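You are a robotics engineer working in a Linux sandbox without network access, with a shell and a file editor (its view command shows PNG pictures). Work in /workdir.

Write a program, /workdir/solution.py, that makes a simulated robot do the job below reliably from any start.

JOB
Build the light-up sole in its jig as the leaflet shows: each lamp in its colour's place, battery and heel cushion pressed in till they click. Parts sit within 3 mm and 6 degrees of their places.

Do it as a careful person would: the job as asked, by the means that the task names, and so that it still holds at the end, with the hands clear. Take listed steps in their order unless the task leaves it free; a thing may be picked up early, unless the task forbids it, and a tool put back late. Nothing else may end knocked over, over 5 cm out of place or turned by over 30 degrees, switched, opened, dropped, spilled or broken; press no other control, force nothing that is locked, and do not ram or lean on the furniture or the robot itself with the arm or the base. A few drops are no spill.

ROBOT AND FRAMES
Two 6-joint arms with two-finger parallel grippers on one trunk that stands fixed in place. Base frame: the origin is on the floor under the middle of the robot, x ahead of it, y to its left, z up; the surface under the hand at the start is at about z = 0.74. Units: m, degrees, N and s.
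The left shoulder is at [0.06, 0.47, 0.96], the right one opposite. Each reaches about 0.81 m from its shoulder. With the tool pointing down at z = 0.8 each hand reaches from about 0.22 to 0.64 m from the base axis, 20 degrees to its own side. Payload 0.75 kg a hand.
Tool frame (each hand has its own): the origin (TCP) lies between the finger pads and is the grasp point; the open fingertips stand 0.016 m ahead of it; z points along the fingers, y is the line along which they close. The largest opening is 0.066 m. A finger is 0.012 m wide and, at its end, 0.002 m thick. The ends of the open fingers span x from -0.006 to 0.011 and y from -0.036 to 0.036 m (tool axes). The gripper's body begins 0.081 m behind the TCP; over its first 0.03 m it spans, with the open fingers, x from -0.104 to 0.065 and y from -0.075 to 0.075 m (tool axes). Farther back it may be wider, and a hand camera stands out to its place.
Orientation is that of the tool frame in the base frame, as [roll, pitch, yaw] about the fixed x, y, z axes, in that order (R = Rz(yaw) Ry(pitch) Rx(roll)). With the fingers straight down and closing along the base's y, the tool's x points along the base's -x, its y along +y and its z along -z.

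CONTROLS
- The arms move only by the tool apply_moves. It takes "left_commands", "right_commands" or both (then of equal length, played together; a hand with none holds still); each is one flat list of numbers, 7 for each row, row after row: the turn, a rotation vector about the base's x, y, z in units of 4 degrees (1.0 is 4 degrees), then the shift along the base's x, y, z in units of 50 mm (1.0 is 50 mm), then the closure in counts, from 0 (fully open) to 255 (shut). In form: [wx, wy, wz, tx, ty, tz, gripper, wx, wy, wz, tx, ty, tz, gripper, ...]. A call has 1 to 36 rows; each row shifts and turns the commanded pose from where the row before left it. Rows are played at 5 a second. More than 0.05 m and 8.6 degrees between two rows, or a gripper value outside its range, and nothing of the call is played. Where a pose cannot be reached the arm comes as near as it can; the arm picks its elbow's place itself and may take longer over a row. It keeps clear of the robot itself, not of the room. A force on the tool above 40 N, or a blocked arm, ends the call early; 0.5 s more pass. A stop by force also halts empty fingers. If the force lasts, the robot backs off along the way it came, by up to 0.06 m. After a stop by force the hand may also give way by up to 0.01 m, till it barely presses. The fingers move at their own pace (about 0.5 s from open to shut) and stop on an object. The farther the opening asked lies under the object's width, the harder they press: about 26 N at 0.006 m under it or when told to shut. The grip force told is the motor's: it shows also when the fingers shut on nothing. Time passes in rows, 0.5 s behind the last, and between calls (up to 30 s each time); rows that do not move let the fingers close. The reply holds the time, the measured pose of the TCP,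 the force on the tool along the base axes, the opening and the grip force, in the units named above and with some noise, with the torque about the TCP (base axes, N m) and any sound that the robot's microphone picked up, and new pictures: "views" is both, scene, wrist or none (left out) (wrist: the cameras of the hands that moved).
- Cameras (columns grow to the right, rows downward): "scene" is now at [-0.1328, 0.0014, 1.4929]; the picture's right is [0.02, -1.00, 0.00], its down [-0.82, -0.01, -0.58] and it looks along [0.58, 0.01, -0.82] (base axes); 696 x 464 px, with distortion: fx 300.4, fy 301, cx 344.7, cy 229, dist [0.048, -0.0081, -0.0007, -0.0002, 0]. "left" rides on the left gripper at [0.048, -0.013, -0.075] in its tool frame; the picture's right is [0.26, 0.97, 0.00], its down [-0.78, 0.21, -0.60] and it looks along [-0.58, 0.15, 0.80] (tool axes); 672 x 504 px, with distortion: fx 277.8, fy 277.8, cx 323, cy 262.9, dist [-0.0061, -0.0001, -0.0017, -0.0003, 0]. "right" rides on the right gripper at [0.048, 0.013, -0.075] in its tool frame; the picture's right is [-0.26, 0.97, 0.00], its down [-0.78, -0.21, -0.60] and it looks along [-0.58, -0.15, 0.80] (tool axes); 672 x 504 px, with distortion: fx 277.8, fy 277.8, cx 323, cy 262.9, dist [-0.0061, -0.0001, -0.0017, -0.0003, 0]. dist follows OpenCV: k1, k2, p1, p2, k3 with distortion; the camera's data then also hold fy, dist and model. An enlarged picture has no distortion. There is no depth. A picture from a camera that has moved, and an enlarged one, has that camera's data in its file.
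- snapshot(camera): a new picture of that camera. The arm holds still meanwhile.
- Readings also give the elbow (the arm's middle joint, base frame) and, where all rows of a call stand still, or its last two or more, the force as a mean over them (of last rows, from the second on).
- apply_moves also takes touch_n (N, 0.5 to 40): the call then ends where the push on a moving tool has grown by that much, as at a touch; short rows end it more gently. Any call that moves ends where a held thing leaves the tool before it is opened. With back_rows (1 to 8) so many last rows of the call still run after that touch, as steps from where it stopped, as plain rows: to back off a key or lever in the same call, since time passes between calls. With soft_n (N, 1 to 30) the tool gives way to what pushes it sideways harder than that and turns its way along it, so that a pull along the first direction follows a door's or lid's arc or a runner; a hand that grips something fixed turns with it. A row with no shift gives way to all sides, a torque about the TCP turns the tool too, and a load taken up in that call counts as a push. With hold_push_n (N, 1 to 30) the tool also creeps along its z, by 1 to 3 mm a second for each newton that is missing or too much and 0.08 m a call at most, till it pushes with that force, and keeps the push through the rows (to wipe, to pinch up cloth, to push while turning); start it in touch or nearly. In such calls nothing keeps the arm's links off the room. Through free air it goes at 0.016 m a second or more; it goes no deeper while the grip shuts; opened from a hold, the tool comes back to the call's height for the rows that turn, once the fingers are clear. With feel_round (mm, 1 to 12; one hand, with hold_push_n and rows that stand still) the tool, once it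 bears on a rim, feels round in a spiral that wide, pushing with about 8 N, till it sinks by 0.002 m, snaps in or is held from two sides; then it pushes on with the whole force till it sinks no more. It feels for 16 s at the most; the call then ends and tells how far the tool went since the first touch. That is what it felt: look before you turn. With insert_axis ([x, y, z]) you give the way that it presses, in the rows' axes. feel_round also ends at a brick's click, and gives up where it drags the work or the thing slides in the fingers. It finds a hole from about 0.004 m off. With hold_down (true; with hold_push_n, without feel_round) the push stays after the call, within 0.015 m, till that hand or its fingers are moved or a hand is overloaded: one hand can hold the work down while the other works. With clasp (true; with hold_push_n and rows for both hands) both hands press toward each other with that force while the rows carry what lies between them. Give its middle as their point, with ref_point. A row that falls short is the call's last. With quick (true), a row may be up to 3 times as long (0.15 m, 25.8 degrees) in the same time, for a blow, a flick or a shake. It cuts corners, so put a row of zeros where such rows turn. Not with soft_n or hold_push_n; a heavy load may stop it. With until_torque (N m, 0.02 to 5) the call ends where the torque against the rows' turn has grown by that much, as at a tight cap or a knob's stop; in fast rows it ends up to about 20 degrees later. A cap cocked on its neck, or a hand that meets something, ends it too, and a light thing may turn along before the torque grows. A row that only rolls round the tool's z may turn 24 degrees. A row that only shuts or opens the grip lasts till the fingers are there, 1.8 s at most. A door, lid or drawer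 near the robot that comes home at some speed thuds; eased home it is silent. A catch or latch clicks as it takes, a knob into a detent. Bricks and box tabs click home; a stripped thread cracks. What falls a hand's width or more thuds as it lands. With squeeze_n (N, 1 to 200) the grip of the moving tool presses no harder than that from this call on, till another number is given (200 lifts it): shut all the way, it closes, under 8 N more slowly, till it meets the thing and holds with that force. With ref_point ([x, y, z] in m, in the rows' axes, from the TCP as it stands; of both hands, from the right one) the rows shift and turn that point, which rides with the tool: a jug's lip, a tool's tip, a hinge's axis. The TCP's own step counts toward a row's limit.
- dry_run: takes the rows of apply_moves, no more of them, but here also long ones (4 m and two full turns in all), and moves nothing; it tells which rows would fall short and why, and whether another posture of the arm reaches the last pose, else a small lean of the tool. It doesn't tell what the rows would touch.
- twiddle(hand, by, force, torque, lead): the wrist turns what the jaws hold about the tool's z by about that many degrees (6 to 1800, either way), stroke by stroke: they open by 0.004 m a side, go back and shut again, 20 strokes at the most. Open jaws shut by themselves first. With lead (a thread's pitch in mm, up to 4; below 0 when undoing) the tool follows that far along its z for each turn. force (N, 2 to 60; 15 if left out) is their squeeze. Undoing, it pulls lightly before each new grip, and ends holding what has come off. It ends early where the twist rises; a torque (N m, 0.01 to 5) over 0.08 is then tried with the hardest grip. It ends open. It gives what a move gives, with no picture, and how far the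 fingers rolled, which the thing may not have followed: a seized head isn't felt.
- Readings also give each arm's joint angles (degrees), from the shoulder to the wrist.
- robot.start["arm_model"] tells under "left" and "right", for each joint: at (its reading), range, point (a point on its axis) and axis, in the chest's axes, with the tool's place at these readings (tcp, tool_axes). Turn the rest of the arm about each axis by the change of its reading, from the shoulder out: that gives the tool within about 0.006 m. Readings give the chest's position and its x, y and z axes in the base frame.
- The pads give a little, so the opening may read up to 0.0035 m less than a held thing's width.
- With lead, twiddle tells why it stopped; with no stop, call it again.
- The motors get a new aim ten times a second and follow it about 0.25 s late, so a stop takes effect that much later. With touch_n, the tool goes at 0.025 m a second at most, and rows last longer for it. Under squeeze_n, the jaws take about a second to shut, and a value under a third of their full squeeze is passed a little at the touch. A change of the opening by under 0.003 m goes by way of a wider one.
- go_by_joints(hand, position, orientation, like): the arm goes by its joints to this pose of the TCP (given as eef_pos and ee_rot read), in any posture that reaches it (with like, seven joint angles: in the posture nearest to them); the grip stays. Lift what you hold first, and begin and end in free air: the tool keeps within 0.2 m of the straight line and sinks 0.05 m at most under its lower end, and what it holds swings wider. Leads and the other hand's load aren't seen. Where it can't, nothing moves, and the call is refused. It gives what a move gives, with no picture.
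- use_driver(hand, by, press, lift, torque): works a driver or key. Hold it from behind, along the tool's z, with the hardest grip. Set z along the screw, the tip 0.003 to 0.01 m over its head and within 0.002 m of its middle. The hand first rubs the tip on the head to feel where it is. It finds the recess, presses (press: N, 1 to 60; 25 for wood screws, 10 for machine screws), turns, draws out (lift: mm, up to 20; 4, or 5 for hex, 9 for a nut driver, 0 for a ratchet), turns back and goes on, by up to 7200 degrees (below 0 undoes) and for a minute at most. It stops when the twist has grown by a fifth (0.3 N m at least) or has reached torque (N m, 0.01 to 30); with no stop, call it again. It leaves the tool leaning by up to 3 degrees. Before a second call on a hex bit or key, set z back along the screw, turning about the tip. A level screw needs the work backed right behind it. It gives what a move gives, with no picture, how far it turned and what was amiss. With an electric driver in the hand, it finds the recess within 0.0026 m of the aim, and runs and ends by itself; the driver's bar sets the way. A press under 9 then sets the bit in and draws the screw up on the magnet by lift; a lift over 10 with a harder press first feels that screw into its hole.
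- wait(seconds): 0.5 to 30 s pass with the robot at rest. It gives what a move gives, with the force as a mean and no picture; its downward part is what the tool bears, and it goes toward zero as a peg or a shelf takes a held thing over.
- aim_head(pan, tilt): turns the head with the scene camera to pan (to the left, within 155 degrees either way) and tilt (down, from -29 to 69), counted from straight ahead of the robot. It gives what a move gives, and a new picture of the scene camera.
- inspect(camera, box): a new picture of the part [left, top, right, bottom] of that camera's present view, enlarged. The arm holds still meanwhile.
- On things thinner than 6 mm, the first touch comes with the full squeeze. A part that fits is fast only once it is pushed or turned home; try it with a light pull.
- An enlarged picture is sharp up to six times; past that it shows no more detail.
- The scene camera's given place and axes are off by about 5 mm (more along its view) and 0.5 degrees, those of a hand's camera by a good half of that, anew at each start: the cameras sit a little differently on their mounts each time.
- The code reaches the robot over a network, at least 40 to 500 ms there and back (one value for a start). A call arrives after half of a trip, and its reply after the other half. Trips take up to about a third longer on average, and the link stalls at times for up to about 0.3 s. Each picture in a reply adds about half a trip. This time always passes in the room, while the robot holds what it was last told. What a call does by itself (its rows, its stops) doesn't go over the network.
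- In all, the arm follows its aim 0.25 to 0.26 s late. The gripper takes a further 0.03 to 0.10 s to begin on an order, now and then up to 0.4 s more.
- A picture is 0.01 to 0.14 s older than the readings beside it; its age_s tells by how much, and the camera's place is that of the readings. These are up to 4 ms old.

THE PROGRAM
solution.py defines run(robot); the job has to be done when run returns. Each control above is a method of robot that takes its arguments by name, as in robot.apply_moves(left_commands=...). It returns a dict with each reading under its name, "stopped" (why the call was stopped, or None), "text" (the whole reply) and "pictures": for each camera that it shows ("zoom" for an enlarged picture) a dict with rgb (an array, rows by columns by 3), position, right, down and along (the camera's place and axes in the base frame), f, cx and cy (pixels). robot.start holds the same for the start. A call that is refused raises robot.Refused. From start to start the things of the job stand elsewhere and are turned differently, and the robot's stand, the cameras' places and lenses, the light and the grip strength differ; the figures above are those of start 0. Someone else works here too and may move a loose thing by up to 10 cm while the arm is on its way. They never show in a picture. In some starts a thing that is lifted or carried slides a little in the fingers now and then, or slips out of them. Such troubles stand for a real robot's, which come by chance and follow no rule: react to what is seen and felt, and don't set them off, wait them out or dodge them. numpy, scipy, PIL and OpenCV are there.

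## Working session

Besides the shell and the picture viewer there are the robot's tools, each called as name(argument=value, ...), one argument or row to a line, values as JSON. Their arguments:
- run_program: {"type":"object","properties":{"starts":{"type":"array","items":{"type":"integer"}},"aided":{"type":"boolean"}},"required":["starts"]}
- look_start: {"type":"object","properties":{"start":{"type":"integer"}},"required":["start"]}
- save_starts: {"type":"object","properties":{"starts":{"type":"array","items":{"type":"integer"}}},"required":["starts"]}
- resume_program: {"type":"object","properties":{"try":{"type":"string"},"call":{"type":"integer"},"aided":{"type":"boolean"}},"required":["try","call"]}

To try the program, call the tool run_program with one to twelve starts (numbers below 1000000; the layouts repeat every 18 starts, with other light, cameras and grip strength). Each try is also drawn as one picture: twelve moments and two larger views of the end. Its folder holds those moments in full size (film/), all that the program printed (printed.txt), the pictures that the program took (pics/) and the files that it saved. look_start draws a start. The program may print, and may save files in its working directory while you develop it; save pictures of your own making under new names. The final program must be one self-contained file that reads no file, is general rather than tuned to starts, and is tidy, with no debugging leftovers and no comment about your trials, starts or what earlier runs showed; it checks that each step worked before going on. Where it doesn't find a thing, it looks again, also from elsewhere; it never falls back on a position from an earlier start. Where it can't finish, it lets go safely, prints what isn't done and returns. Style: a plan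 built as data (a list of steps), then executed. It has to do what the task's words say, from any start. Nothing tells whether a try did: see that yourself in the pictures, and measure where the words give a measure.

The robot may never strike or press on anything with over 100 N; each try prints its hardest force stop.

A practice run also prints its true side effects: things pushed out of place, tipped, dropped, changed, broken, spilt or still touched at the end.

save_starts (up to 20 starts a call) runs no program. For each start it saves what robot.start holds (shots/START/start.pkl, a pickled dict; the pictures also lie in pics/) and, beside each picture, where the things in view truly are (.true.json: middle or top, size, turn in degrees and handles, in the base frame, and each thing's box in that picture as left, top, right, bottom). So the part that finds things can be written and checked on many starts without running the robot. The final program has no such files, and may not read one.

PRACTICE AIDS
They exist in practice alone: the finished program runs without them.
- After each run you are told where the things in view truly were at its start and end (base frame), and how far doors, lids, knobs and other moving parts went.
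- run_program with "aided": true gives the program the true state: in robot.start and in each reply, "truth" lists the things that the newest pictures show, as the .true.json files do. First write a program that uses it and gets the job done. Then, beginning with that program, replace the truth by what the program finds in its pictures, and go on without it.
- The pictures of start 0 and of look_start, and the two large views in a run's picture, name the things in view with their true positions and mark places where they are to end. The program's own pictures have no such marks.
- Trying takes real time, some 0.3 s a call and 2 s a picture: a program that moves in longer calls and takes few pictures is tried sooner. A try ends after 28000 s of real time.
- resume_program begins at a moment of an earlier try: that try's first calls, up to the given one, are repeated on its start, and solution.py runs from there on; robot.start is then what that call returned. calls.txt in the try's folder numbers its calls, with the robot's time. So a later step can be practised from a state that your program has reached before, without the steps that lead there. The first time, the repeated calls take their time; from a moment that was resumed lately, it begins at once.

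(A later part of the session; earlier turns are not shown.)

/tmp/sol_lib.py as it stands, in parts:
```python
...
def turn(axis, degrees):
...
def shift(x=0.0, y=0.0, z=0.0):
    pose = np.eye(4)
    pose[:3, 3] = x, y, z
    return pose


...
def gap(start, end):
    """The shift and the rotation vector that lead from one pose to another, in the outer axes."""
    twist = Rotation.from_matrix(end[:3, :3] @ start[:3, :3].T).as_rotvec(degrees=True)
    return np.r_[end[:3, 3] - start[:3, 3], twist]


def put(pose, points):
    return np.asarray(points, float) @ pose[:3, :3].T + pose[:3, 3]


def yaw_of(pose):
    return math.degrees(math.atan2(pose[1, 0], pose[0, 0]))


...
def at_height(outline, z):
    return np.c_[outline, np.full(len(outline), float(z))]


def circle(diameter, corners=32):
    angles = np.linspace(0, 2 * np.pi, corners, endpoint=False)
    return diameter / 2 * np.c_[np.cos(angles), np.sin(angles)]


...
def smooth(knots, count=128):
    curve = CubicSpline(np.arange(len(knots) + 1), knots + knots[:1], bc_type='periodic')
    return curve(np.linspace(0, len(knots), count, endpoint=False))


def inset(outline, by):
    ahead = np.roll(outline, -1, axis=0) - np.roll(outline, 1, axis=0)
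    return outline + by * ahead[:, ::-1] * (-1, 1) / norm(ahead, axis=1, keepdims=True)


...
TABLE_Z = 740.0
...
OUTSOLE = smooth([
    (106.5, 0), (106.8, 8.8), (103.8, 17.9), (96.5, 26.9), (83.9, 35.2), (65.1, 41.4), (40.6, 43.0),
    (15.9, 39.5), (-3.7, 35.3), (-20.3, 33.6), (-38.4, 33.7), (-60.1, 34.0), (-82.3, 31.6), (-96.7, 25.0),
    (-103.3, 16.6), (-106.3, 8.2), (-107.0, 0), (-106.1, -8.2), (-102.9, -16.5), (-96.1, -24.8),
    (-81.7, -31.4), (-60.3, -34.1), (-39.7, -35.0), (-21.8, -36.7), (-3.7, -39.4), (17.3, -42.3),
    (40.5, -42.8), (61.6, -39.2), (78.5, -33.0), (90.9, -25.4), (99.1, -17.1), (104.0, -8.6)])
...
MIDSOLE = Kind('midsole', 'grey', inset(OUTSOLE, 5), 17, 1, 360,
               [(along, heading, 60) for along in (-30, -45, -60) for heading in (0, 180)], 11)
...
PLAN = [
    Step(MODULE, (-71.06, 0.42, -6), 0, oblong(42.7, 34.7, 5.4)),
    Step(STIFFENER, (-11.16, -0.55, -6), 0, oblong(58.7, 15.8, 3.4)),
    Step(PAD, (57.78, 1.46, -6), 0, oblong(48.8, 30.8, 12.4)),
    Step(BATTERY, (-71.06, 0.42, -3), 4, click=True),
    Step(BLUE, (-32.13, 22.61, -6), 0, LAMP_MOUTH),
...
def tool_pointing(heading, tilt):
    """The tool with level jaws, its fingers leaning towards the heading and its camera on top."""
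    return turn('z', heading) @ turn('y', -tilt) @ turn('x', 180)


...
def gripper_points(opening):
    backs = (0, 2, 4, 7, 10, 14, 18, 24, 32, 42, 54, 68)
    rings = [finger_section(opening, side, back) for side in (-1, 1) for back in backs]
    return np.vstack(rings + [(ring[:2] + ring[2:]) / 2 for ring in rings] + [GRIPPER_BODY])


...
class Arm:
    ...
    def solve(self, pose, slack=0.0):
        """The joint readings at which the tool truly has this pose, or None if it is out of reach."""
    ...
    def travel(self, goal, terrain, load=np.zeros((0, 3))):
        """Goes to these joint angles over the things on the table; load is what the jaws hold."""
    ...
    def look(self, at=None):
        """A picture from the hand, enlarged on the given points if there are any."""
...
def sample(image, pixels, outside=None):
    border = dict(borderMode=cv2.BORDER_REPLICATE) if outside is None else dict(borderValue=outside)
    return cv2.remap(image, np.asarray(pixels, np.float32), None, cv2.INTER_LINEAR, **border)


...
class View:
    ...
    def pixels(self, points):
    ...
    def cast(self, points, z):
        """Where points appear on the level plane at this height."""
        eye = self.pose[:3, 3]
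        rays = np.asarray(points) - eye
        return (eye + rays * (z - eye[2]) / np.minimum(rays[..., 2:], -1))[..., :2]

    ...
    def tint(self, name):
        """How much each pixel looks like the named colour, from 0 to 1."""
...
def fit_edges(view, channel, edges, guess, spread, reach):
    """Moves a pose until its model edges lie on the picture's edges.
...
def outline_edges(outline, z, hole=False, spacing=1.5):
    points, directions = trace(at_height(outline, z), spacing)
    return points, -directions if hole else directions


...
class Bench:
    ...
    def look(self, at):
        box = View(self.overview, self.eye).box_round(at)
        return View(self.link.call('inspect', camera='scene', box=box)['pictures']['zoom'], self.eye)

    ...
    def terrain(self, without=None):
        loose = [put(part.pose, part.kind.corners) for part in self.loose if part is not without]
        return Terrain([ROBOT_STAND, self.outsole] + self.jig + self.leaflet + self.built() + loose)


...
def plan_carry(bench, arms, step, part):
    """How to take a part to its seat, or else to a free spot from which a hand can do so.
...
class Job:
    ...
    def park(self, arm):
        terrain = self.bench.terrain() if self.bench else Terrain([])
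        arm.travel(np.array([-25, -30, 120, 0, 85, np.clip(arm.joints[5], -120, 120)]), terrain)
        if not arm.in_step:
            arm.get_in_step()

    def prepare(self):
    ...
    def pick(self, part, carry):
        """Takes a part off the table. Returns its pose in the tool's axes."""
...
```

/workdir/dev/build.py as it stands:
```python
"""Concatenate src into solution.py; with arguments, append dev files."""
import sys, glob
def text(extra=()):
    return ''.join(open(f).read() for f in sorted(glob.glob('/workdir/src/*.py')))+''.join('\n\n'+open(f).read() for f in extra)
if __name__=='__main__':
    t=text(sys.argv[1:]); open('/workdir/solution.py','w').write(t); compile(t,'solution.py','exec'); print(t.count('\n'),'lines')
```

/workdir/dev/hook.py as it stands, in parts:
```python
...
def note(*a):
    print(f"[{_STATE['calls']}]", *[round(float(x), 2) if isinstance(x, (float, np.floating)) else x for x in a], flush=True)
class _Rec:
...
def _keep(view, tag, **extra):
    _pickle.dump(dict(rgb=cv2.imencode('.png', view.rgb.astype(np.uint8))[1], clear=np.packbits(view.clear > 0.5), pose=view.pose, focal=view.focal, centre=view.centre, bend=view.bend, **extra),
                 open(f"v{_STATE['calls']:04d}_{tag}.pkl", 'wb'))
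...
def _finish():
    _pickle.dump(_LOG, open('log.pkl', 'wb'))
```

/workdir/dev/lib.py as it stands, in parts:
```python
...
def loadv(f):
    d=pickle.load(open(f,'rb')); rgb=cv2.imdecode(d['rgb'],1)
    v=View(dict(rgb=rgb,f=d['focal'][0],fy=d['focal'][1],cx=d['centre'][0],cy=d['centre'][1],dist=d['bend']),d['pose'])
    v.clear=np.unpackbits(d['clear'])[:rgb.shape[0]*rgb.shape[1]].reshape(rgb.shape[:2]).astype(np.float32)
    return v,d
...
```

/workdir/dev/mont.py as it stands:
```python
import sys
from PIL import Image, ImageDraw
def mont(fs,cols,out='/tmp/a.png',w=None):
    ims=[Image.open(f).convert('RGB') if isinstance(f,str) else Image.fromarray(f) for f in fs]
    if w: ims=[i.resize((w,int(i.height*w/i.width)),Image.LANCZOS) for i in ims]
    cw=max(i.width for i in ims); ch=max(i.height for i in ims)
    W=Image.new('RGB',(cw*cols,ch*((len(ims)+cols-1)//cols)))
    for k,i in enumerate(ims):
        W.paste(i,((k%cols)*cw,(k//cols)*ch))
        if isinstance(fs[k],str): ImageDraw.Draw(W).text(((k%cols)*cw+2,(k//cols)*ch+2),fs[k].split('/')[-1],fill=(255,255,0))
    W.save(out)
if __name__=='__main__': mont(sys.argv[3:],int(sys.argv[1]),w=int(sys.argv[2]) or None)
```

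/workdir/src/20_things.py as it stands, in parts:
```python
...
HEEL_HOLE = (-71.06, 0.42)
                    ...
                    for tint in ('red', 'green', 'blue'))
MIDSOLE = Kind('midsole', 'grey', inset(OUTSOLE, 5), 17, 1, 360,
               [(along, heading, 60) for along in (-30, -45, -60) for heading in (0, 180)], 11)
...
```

```bash
cd /workdir/dev; python3 -c "
from lib import *
L=pickle.load(open('../runs/007_start15/log.pkl','rb'))
print(type(L),len(L))
for i,e in enumerate(L):
    print(i,type(e),[ (type(x).__name__ if not isinstance(x,(str,int)) else x) for x in e] if not isinstance(e,dict) else {k:(v if isinstance(v,str) and len(v)<30 else type(v).__name__) for k,v in e.items()})
" | cut -c1-250 | head -50; sed -n 1,40p explib.py | cut -c1-220; ls ../pics | head -30
```

```text
<class 'list'> 41
0 <class 'tuple'> ['start', 'dict']
1 <class 'tuple'> ['apply_moves', 'dict']
2 <class 'tuple'> ['apply_moves', 'dict']
3 <class 'tuple'> ['jig', 'dict']
4 <class 'tuple'> ['zjig', 'dict']
5 <class 'tuple'> ['jig', 'dict']
6 <class 'tuple'> ['zjig', 'dict']
7 <class 'tuple'> ['jig', 'dict']
8 <class 'tuple'> ['zjig', 'dict']
9 <class 'tuple'> ['jig', 'dict']
10 <class 'tuple'> ['zjig', 'dict']
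11 <class 'tuple'> ['jig', 'dict']
12 <class 'tuple'> ['jig', 'dict']
13 <class 'tuple'> ['jig', 'dict']
14 <class 'tuple'> ['jig', 'dict']
15 <class 'tuple'> ['jig', 'dict']
16 <class 'tuple'> ['apply_moves', 'dict']
17 <class 'tuple'> ['flasher module', 'dict']
18 <class 'tuple'> ['z flasher module', 'dict']
19 <class 'tuple'> ['flasher module', 'dict']
20 <class 'tuple'> ['z flasher module', 'dict']
21 <class 'tuple'> ['lamp capsule', 'dict']
22 <class 'tuple'> ['z lamp capsule', 'dict']
23 <class 'tuple'> ['lamp capsule', 'dict']
24 <class 'tuple'> ['z lamp capsule', 'dict']
25 <class 'tuple'> ['forefoot pad', 'dict']
26 <class 'tuple'> ['z forefoot pad', 'dict']
27 <class 'tuple'> ['forefoot pad', 'dict']
28 <class 'tuple'> ['z forefoot pad', 'dict']
29 <class 'tuple'> ['sole stiffener', 'dict']
30 <class 'tuple'> ['z sole stiffener', 'dict']
31 <class 'tuple'> ['sole stiffener', 'dict']
32 <class 'tuple'> ['z sole stiffener', 'dict']
33 <class 'tuple'> ['heel cushion', 'dict']
34 <class 'tuple'> ['z heel cushion', 'dict']
35 <class 'tuple'> ['heel cushion', 'dict']
36 <class 'tuple'> ['z heel cushion', 'dict']
37 <class 'tuple'> ['flasher battery', 'dict']
38 <class 'tuple'> ['z flasher battery', 'dict']
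39 <class 'tuple'> ['flasher battery', 'dict']
40 <class 'tuple'> ['z flasher battery', 'dict']
import numpy as np, pickle
from scipy.spatial.transform import Rotation as Rot
DOWN=np.diag([-1.,1.,-1.])
def Rz(a): return Rot.from_euler('z',a,degrees=True).as_matrix()
class X:
    def __init__(s,robot):
        s.r=robot; s.last=robot.start; s.log=[]; s.cmd={}; s.grip={'left':0,'right':0}
        for h in ('left','right'): s.cmd[h]=s.pose(h)
        s.log.append(('start',robot.start))
    def pose(s,h):
        return np.array(s.last[h+'_eef_pos']),Rot.from_euler('xyz',s.last[h+'_ee_rot'],degrees=True).as_matrix()
    def call(s,name,tag='',**k):
        r=getattr(s.r,name)(**k)
        if 'left_eef_pos' in r: s.last=r
        rr=dict(r); rr['cmd']={h:(c[0].copy(),c[1].copy()) for h,c in s.cmd.items()}; rr['last']={a:b for a,b in s.last.items() if a not in('pictures','truth','text')}
        s.log.append((tag or name,rr)); return r
    def go(s,h,p,R=None,grip=None,step=0.03,tag='',hold=0,**k):
        p0,R0=s.cmd[h]; p=np.array(p,float); R=R0 if R is None else R
        if grip is not None: s.grip[h]=grip
        w=Rot.from_matrix(R@R0.T).as_rotvec(degrees=True); d=p-p0
        n=int(max(1,np.ceil(np.linalg.norm(d)/step),np.ceil(np.linalg.norm(w)/7)))
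        rows=(list(w/n/4)+list(d/n/0.05)+[s.grip[h]])*n+([0]*6+[s.grip[h]])*hold
        s.cmd[h]=(p,R)
        while len(rows)>36*7:
            s.call('apply_moves',**{h+'_commands':rows[:252]}); rows=rows[252:]
        r=s.call('apply_moves',tag=tag,**{h+'_commands':rows},**k)
        if r['stopped']: print('STOP',r['stopped'])
        return r
    def show(s,h,tag=''):
        p,R=s.pose(h); c=s.cmd[h]
        print(tag,h,'t',s.last['t'],'err mm',np.round((p-c[0])*1e3,1),'deg',np.round(Rot.from_matrix(R@c[1].T).as_rotvec(degrees=True),2),'F',s.last[h+'_force'],'open',s.last[h+'_opening'],'gf',s.last[h+'_grasp_force'])
    def save(s): pickle.dump(s.log,open('log.pkl','wb'))
    def truth(s,name): return [t for t in s.r.start['truth'] if t['name']==name]
def px(p,Xw):
    d=np.array(Xw)-p['position']
    return p['cx']+p['f']*d@p['right']/(d@p['along']),p['cy']+p['f']*d@p['down']/(d@p['along'])
def Ry(a): return Rot.from_euler('y',a,degrees=True).as_matrix()
def Rx(a): return Rot.from_euler('x',a,degrees=True).as_matrix()
SG={'left':-1,'right':1}
L1,L2,L3,OFF=0.30595,0.29986,0.19976,11.236
```

```bash
cd /workdir/dev; python3 -c "
from lib import *
L=pickle.load(open('../runs/007_start15/log.pkl','rb'))
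ims=[np.asarray(list(L[i][1]['pictures'].values())[0]['rgb'],np.uint8) for i in (18,20,38,40,34,36,30,32,22)]
mont(ims,3,w=520)
"
```

```text
(no output)
```

View /tmp/a.png

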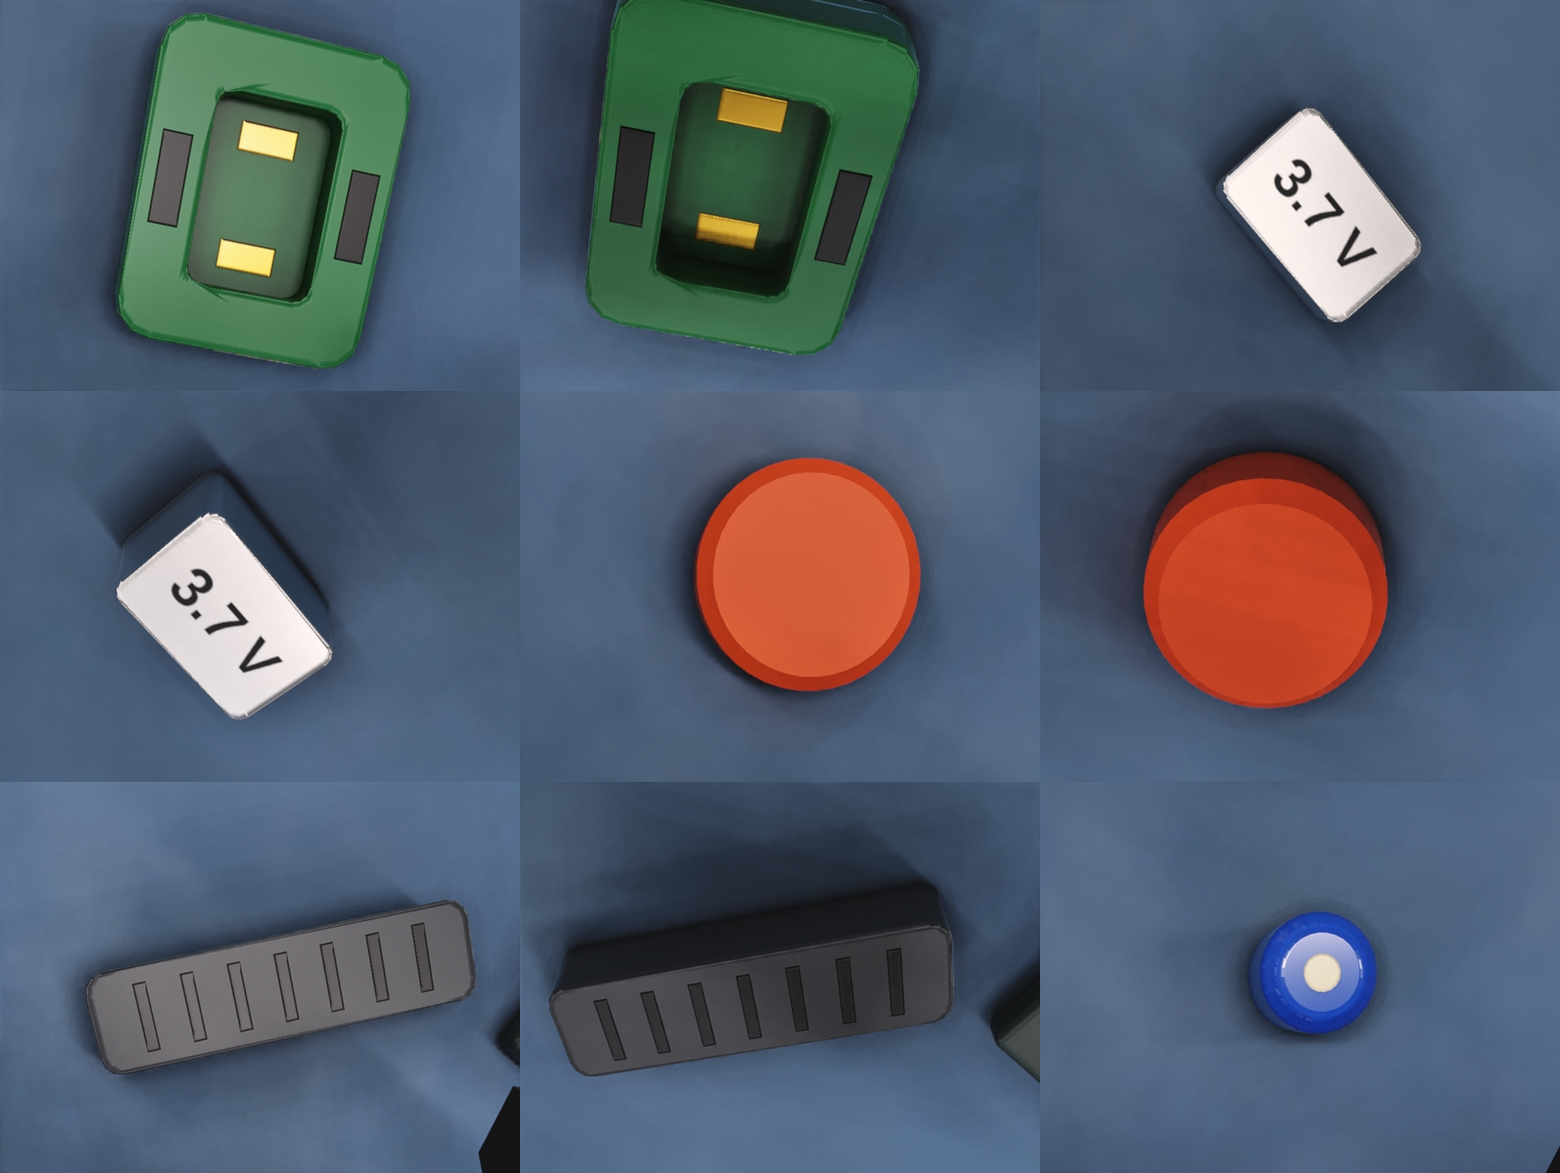

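```bash
cd /workdir; cat > dev/x6.py <<'E'
def run(robot):
    try: _run(_Rec(robot))
    except Exception: _tb.print_exc()
    _finish()
def _run(robot):
    job = Job(robot); job.prepare(); b = job.bench
    part = [p for p in b.loose if p.kind is MIDSOLE][0]; note(part.pose[:3, 3], yaw_of(part.pose))
    b.look(np.vstack(b.leaflet)[[0, 1, 2, 3]])
    arm = job.arms[1]; left = job.arms[0]
    whole = put(part.pose, MIDSOLE.corners)
    towards = math.degrees(math.atan2(*(part.pose[:2, 3] - arm.shoulder[:2])[::-1]))
    for heading, tilt, distance in ((30, 32, 200), (-30, 32, 200), (80, 10, 190), (-80, 10, 190), (30, 65, 200), (-40, 65, 200), (20, 85, 230)):
        tool = tool_pointing(towards + heading, tilt)
        tool = shift(*part.pose[:3, 3] + (0, 0, 10) - put(tool @ arm.mount, distance * np.array([0, -0.39, 0.92]))) @ tool
        joints = arm.solve(tool)
        if joints is None or put(tool, gripper_points(66))[:, 2].min() < 775: note('skip', heading, tilt); continue
        arm.travel(joints, b.terrain()); _keep(arm.look(whole), 'mid', part=part.pose)
    carry, final = plan_carry(b, job.arms, PLAN[10], part); note(carry.grasp.arm.side, final, carry.cost, carry.grasp.hold)
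    arm = carry.grasp.arm
    if arm is left: job.park(job.arms[1])
    held = job.pick(part, carry); other = [a for a in job.arms if a is not arm][0]
    _keep(arm.look(), 'lifted', held=held, tool=arm.tool())
    for z, lean in ((1000, 0), (1050, 45)):
        goal = shift(430, -30, z) @ tool_pointing(70 * arm.sign, 35 + lean)
        j = arm.solve(goal); note(j)
        arm.travel(j, b.terrain(without=part), put(held, MIDSOLE.corners))
        _keep(arm.look(), 'lifted', held=held, tool=arm.tool())
        pose = arm.tool() @ held
        for tilt in (95, 110, 125):
            tool = tool_pointing(-70 * arm.sign, tilt)
            tool = shift(*pose[:3, 3] - put(tool @ other.mount, 230 * np.array([0, -0.39, 0.92]))) @ tool
            j = other.solve(tool)
            if j is None or put(tool, gripper_points(66))[:, 2].min() < 800: note('skip', tilt); continue
            other.travel(j, b.terrain()); _keep(other.look(put(pose, MIDSOLE.corners)), 'under', part=pose)
        job.park(other)
E
python3 dev/build.py dev/hook.py dev/x6.py
```

```text
1128 lines
```

run_program(
  starts=[3],
)

```text
start 3: the program ran to its end; ended at 168 s after 53 calls; force stops 0; side effects: none; picture: runs/017_start3/film.png
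truly, at the start (base frame, m): flasher module middle [0.421, 0.102, 0.745], turned 93.0 degrees; sole stiffener middle [0.321, 0.323, 0.747], turned 24.0 degrees; forefoot pad middle [0.474, 0.218, 0.747], turned -115.0 degrees; lamp capsule middle [0.356, -0.269, 0.747], turned -108.0 degrees; lamp capsule middle [0.447, -0.206, 0.747], turned -166.0 degrees; lamp capsule middle [0.337, -0.081, 0.747], turned -168.0 degrees; lamp capsule middle [0.478, -0.171, 0.747], turned -153.0 degrees; lamp capsule middle [0.366, -0.232, 0.747], turned -45.0 degrees; midsole middle [0.582, -0.268, 0.748], turned -107.0 degrees; flasher battery middle [0.388, 0.339, 0.745], turned -71.0 degrees; heel cushion middle [0.636, 0.217, 0.745], turned -136.0 degrees; outsole middle [0.555, 0.03, 0.755], turned -90.0 degrees
truly, at the end (base frame, m): flasher module middle [0.421, 0.102, 0.745], turned 93.0 degrees; sole stiffener middle [0.321, 0.323, 0.747], turned 24.0 degrees; forefoot pad middle [0.474, 0.218, 0.747], turned -115.0 degrees; lamp capsule middle [0.356, -0.269, 0.747], turned -108.0 degrees; lamp capsule middle [0.447, -0.206, 0.747], turned -166.0 degrees; lamp capsule middle [0.337, -0.081, 0.747], turned -168.0 degrees; lamp capsule middle [0.478, -0.171, 0.747], turned -153.0 degrees; lamp capsule middle [0.366, -0.232, 0.747], turned -45.0 degrees; midsole middle [0.582, -0.268, 0.748], turned -107.0 degrees; flasher battery middle [0.388, 0.339, 0.745], turned -71.0 degrees; heel cushion middle [0.636, 0.217, 0.745], turned -136.0 degrees; outsole middle [0.555, 0.03, 0.755], turned -90.0 degrees; leaflet middle [0.807, 0.092, 0.873], turned -92.0 degrees
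[11] sighting left [  46.32   48.27   54.2   -11.2    60.43 -145.98] 0.98 760 [ 5.08 -5.85 -2.41 -0.31  0.45 -0.03]
[13] sighting left [ 56.7   54.89  48.87 -35.38  67.57 -98.38] 0.99 773 [ 0.29 -0.95  0.04 -0.09 -0.15 -0.29]
[15] sighting left [ 56.42  30.6  100.79 -79.28  29.98 -73.68] 0.99 781 [-0.93  1.94 -1.34  0.11  0.17  0.11]
[18] sighting left [ 19.05  25.81 113.39 101.01  40.39  47.01] 0.99 780 [-0.63  0.14 -0.44  0.12 -0.07  0.05]
[20] sighting left [26.29 54.   50.71 35.86 66.61 97.71] 0.99 712 [ 0.21 -0.39  0.7   0.1   0.16 -0.05]
[22] sighting left [ 32.88  63.29  24.09  17.87  83.2  115.8 ] 0.96 671 [ 0.53 -0.16  0.4   0.31  0.16 -0.1 ]
[22] calibrated [ 0.08 -0.08 -0.03 -0.62  0.01  0.14 -6.76  5.94 -1.3   1.19  0.58 -1.6   0.02 -0.06 -0.1 ] [0.66 0.79 0.59 0.27 0.17 0.12]
[26] sighting right [  53.99   47.88   62.51  -27.08   42.32 -131.19] 0.99 759 [ 4.95  4.56 10.05  0.99 -1.56  1.56]
[28] sighting right [ 67.28  63.23  36.99 -50.8   72.87 -91.  ] 1.0 790 [-2.13 -2.65 -1.89 -0.26  0.2  -0.15]
[30] sighting right [ 64.88  31.21 103.12 -97.7   37.2  -54.2 ] 1.0 786 [ 3.22 -0.48  2.99  0.35 -0.59 -0.13]
[33] sighting right [ 25.76  32.33 101.16  95.28  38.4   56.31] 0.99 768 [-1.58  0.54 -0.24 -0.02  0.05  0.09]
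[35] sighting right [24.35 65.75 31.81 50.36 74.79 92.99] 0.99 792 [ 0.72  0.54  0.4   0.05  0.15 -0.09]
[37] sighting right [ 37.59  48.31  62.32  27.98  42.82 130.31] 0.98 645 [-0.11  0.17  0.32 -0.06 -0.03  0.  ]
[37] calibrated [ 0.04 -0.07  0.31  0.24  1.47  1.07  1.83  5.53  0.69  1.9   1.71  4.88 -0.42  0.21  0.15] [0.53 0.26 0.79 0.05 0.07 0.08]
[38] [ 579.47 -261.15  740.  ] -108.0
[50] skip 30 65
[50] skip -40 65
[50] skip 20 85
[50] right False 1.62 [[ -0.91   0.    -0.42 -23.55]
 [  0.     1.     0.    -0.  ]
 [  0.42   0.    -0.91  21.05]
 [  0.     0.     0.     1.  ]]
[53] loose midsole 0.4 150 [-2.98 -1.28  3.06  0.55 -0.11  0.94]
Traceback (most recent call last):
  File "solution.py", line 1095, in run
    try: _run(_Rec(robot))
         ~~~~^^^^^^^^^^^^^
  File "solution.py", line 1114, in _run
    held = job.pick(part, carry); other = [a for a in job.arms if a is not arm][0]
  File "solution.py", line 1047, in pick
    pose = self.measure_loose(arm, kind, carry.start)
  File "solution.py", line 1038, in measure_loose
    raise Setback(f'the {kind.name} does not look as it should')
<run_path>.Setback: the midsole does not look as it should
```

```bash
cd /workdir/dev; python3 -c "
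from lib import *
fs=sorted(glob.glob('../runs/017_start3/v*_mid.pkl'))+sorted(glob.glob('../runs/017_start3/v*_right.pkl'))[-1:]+sorted(glob.glob('../runs/017_start3/v*_scene.pkl'))[-1:]
print(fs)
ims=[loadv(f)[0].rgb.astype(np.uint8) for f in fs]
mont(ims,2,w=672)
"
```

```text
['../runs/017_start3/v0041_mid.pkl', '../runs/017_start3/v0044_mid.pkl', '../runs/017_start3/v0047_mid.pkl', '../runs/017_start3/v0050_mid.pkl', '../runs/017_start3/v0053_right.pkl', '../runs/017_start3/v0039_scene.pkl']
```

View /tmp/a.png

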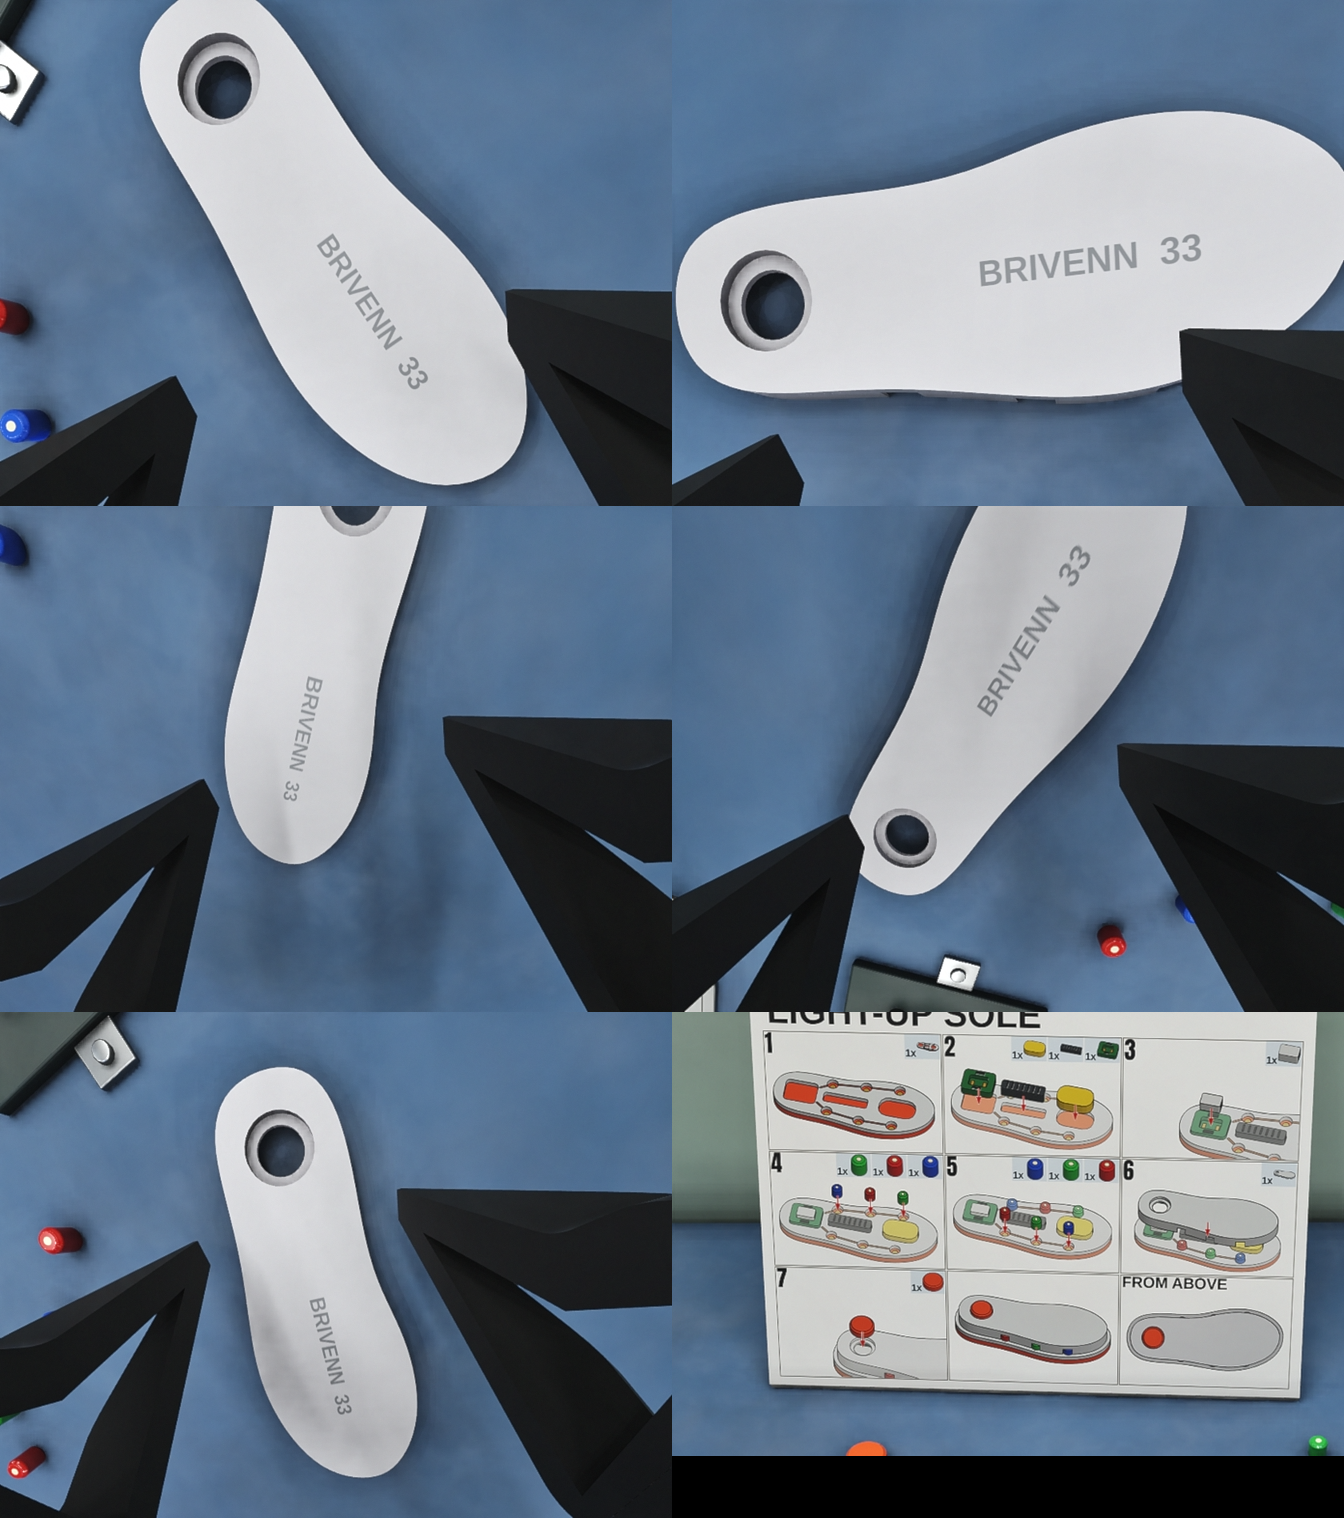

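```bash
cd /workdir/dev; cat > t8.py <<'E'
from lib import *
fs=sorted(glob.glob('../runs/017_start3/v*_mid.pkl'))+sorted(glob.glob('../runs/017_start3/v*_right.pkl'))[-1:]
V=[loadv(f)[0] for f in fs]; part=loadv(fs[0])[1]['part']
H=17
def dist(poly,pts):
    c=poly.astype(np.float32).reshape(-1,1,2)
    return np.array([cv2.pointPolygonTest(c,(float(x),float(y)),True) for x,y in pts])
obs=[];holes=[]
for v in V:
    w=v.tint('white'); big=cv2.resize(w,None,fx=4,fy=4,interpolation=cv2.INTER_CUBIC)
    cs=cv2.findContours((big>0.66).astype(np.uint8),cv2.RETR_CCOMP,cv2.CHAIN_APPROX_NONE)[0]
    c=max(cs,key=cv2.contourArea)[::10,0]; px=(c+0.5)/4-0.5
    ok=sample(v.clear,px[None],outside=0)[0]>0.99; ok&=(px>3).all(1)&(px<v.size-4).all(1); px=px[ok]
    rays=np.c_[(px-v.centre)/v.focal,np.ones(len(px))]; pts=v.cast(put(v.pose,rays*100),TABLE_Z+H)
    obs.append(put(inv(part),at_height(pts,757))[:,:2])
for name,model in (('inset',inset(OUTSOLE,5)),('scaled',OUTSOLE*(204/214,76/86))):
  model=smooth([tuple(p) for p in model[::4]],512)
  for o in obs:
    f=lambda p: dist(model,put(shift(p[0],p[1])@turn('z',p[2]),at_height(o*(1+p[3]/100),0))[:,:2])
    r=least_squares(f,[0.1,0.1,0.1,0.1],loss='soft_l1',f_scale=0.3,diff_step=0.05,x_scale=1)
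    print(name,r.x,np.percentile(np.abs(r.fun),[50,80,95]))
E
python3 t8.py
```

```text
inset [-1.52  2.85 -0.97 -0.28] [0.05 0.1  0.14]
inset [-1.66  1.93 -0.95 -0.53] [0.06 0.11 0.15]
inset [-1.84  2.72 -0.9  -0.26] [ 0.05  0.1  20.02]
inset [-1.76  2.17 -0.91 -0.35] [0.05 0.09 0.15]
inset [-1.74  2.84 -1.   -0.42] [0.07 0.15 0.22]
scaled [-2.02  3.02 -1.15  0.19] [0.29 0.69 0.97]
scaled [-1.83  1.96 -1.08 -0.31] [0.34 0.76 0.93]
scaled [-3.45  2.97 -1.22  0.97] [ 0.33  0.52 20.1 ]
scaled [-1.82  2.51 -0.91  0.33] [0.39 0.64 0.91]
scaled [-1.91  2.88 -1.07 -0.25] [0.42 0.83 1.02]
```

```bash
cd /workdir/dev; sed -i "s/MIDSOLE = Kind('midsole', 'grey', inset(OUTSOLE, 5), 17, 1, 360,/MIDSOLE = Kind('midsole', 'grey', inset(OUTSOLE, 5), 17, 0, 360,/" ../src/20_things.py; cat > t9.py <<'E'
from lib import *
fs=sorted(glob.glob('../runs/017_start3/v*_mid.pkl'))+sorted(glob.glob('../runs/017_start3/v*_right.pkl'))[-1:]
V=[loadv(f)[0] for f in fs]; part=loadv(fs[0])[1]['part']@shift(1.7,-2.5)@turn('z',0.95)
ims=[]
for v in V:
    E=outline_edges(MIDSOLE.outline,17)
    f=fit_edges(v,v.tint('white'),lambda p:E,part,(3,3,2,.3,.3,2),3); print(f.share,f.count,gap(part,f.pose))
    eye=put(inv(f.pose),v.pose[:3,3]); print('  eye',eye-(*HEEL_HOLE,17))
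    g=np.stack(np.meshgrid(np.arange(-20,20,0.1),np.arange(-20,20,0.1)),-1)+HEEL_HOLE
    px=v.pixels(put(f.pose,np.dstack([g,np.full(g.shape[:2],17)])))
    im=np.ascontiguousarray(cv2.remap(v.rgb,px.astype(np.float32),None,cv2.INTER_CUBIC).clip(0,255).astype(np.uint8))
    e=eye-(*HEEL_HOLE,17)
    for D,dep,col in ((30.6,0,(255,0,0)),(30.6,6,(0,160,0)),(23,6,(255,255,0))):
        p=at_height(circle(D,24),-dep); p=e+(p-e)*e[2]/(e[2]+dep)
        for x,y in p[:,:2]: cv2.circle(im,(int(round((x+20)*10)),int(round((y+20)*10))),1,col,-1)
    ims.append(im)
mont([ims[i] for i in (0,1,3,4)],4)
E
python3 t9.py
```

```text
1.0 277 [-0.34  0.05  0.93 -0.3   0.01  0.  ]
  eye [138.91  -7.58 176.2 ]
1.0 275 [ 0.35 -0.11  0.92 -0.22 -0.34 -0.07]
  eye [ 93.51 -60.17 179.29]
1.0 246 [-0.04  0.11  1.1  -0.13  0.11 -0.06]
  eye [ 58.62  10.52 178.26]
1.0 229 [ 0.28 -0.3   1.11  0.01  0.01 -0.07]
  eye [ 85.41  -0.1  176.2 ]
1.0 318 [-0.28  0.06  0.96  0.16  0.49  0.07]
  eye [ 37.41  13.7  134.76]
```

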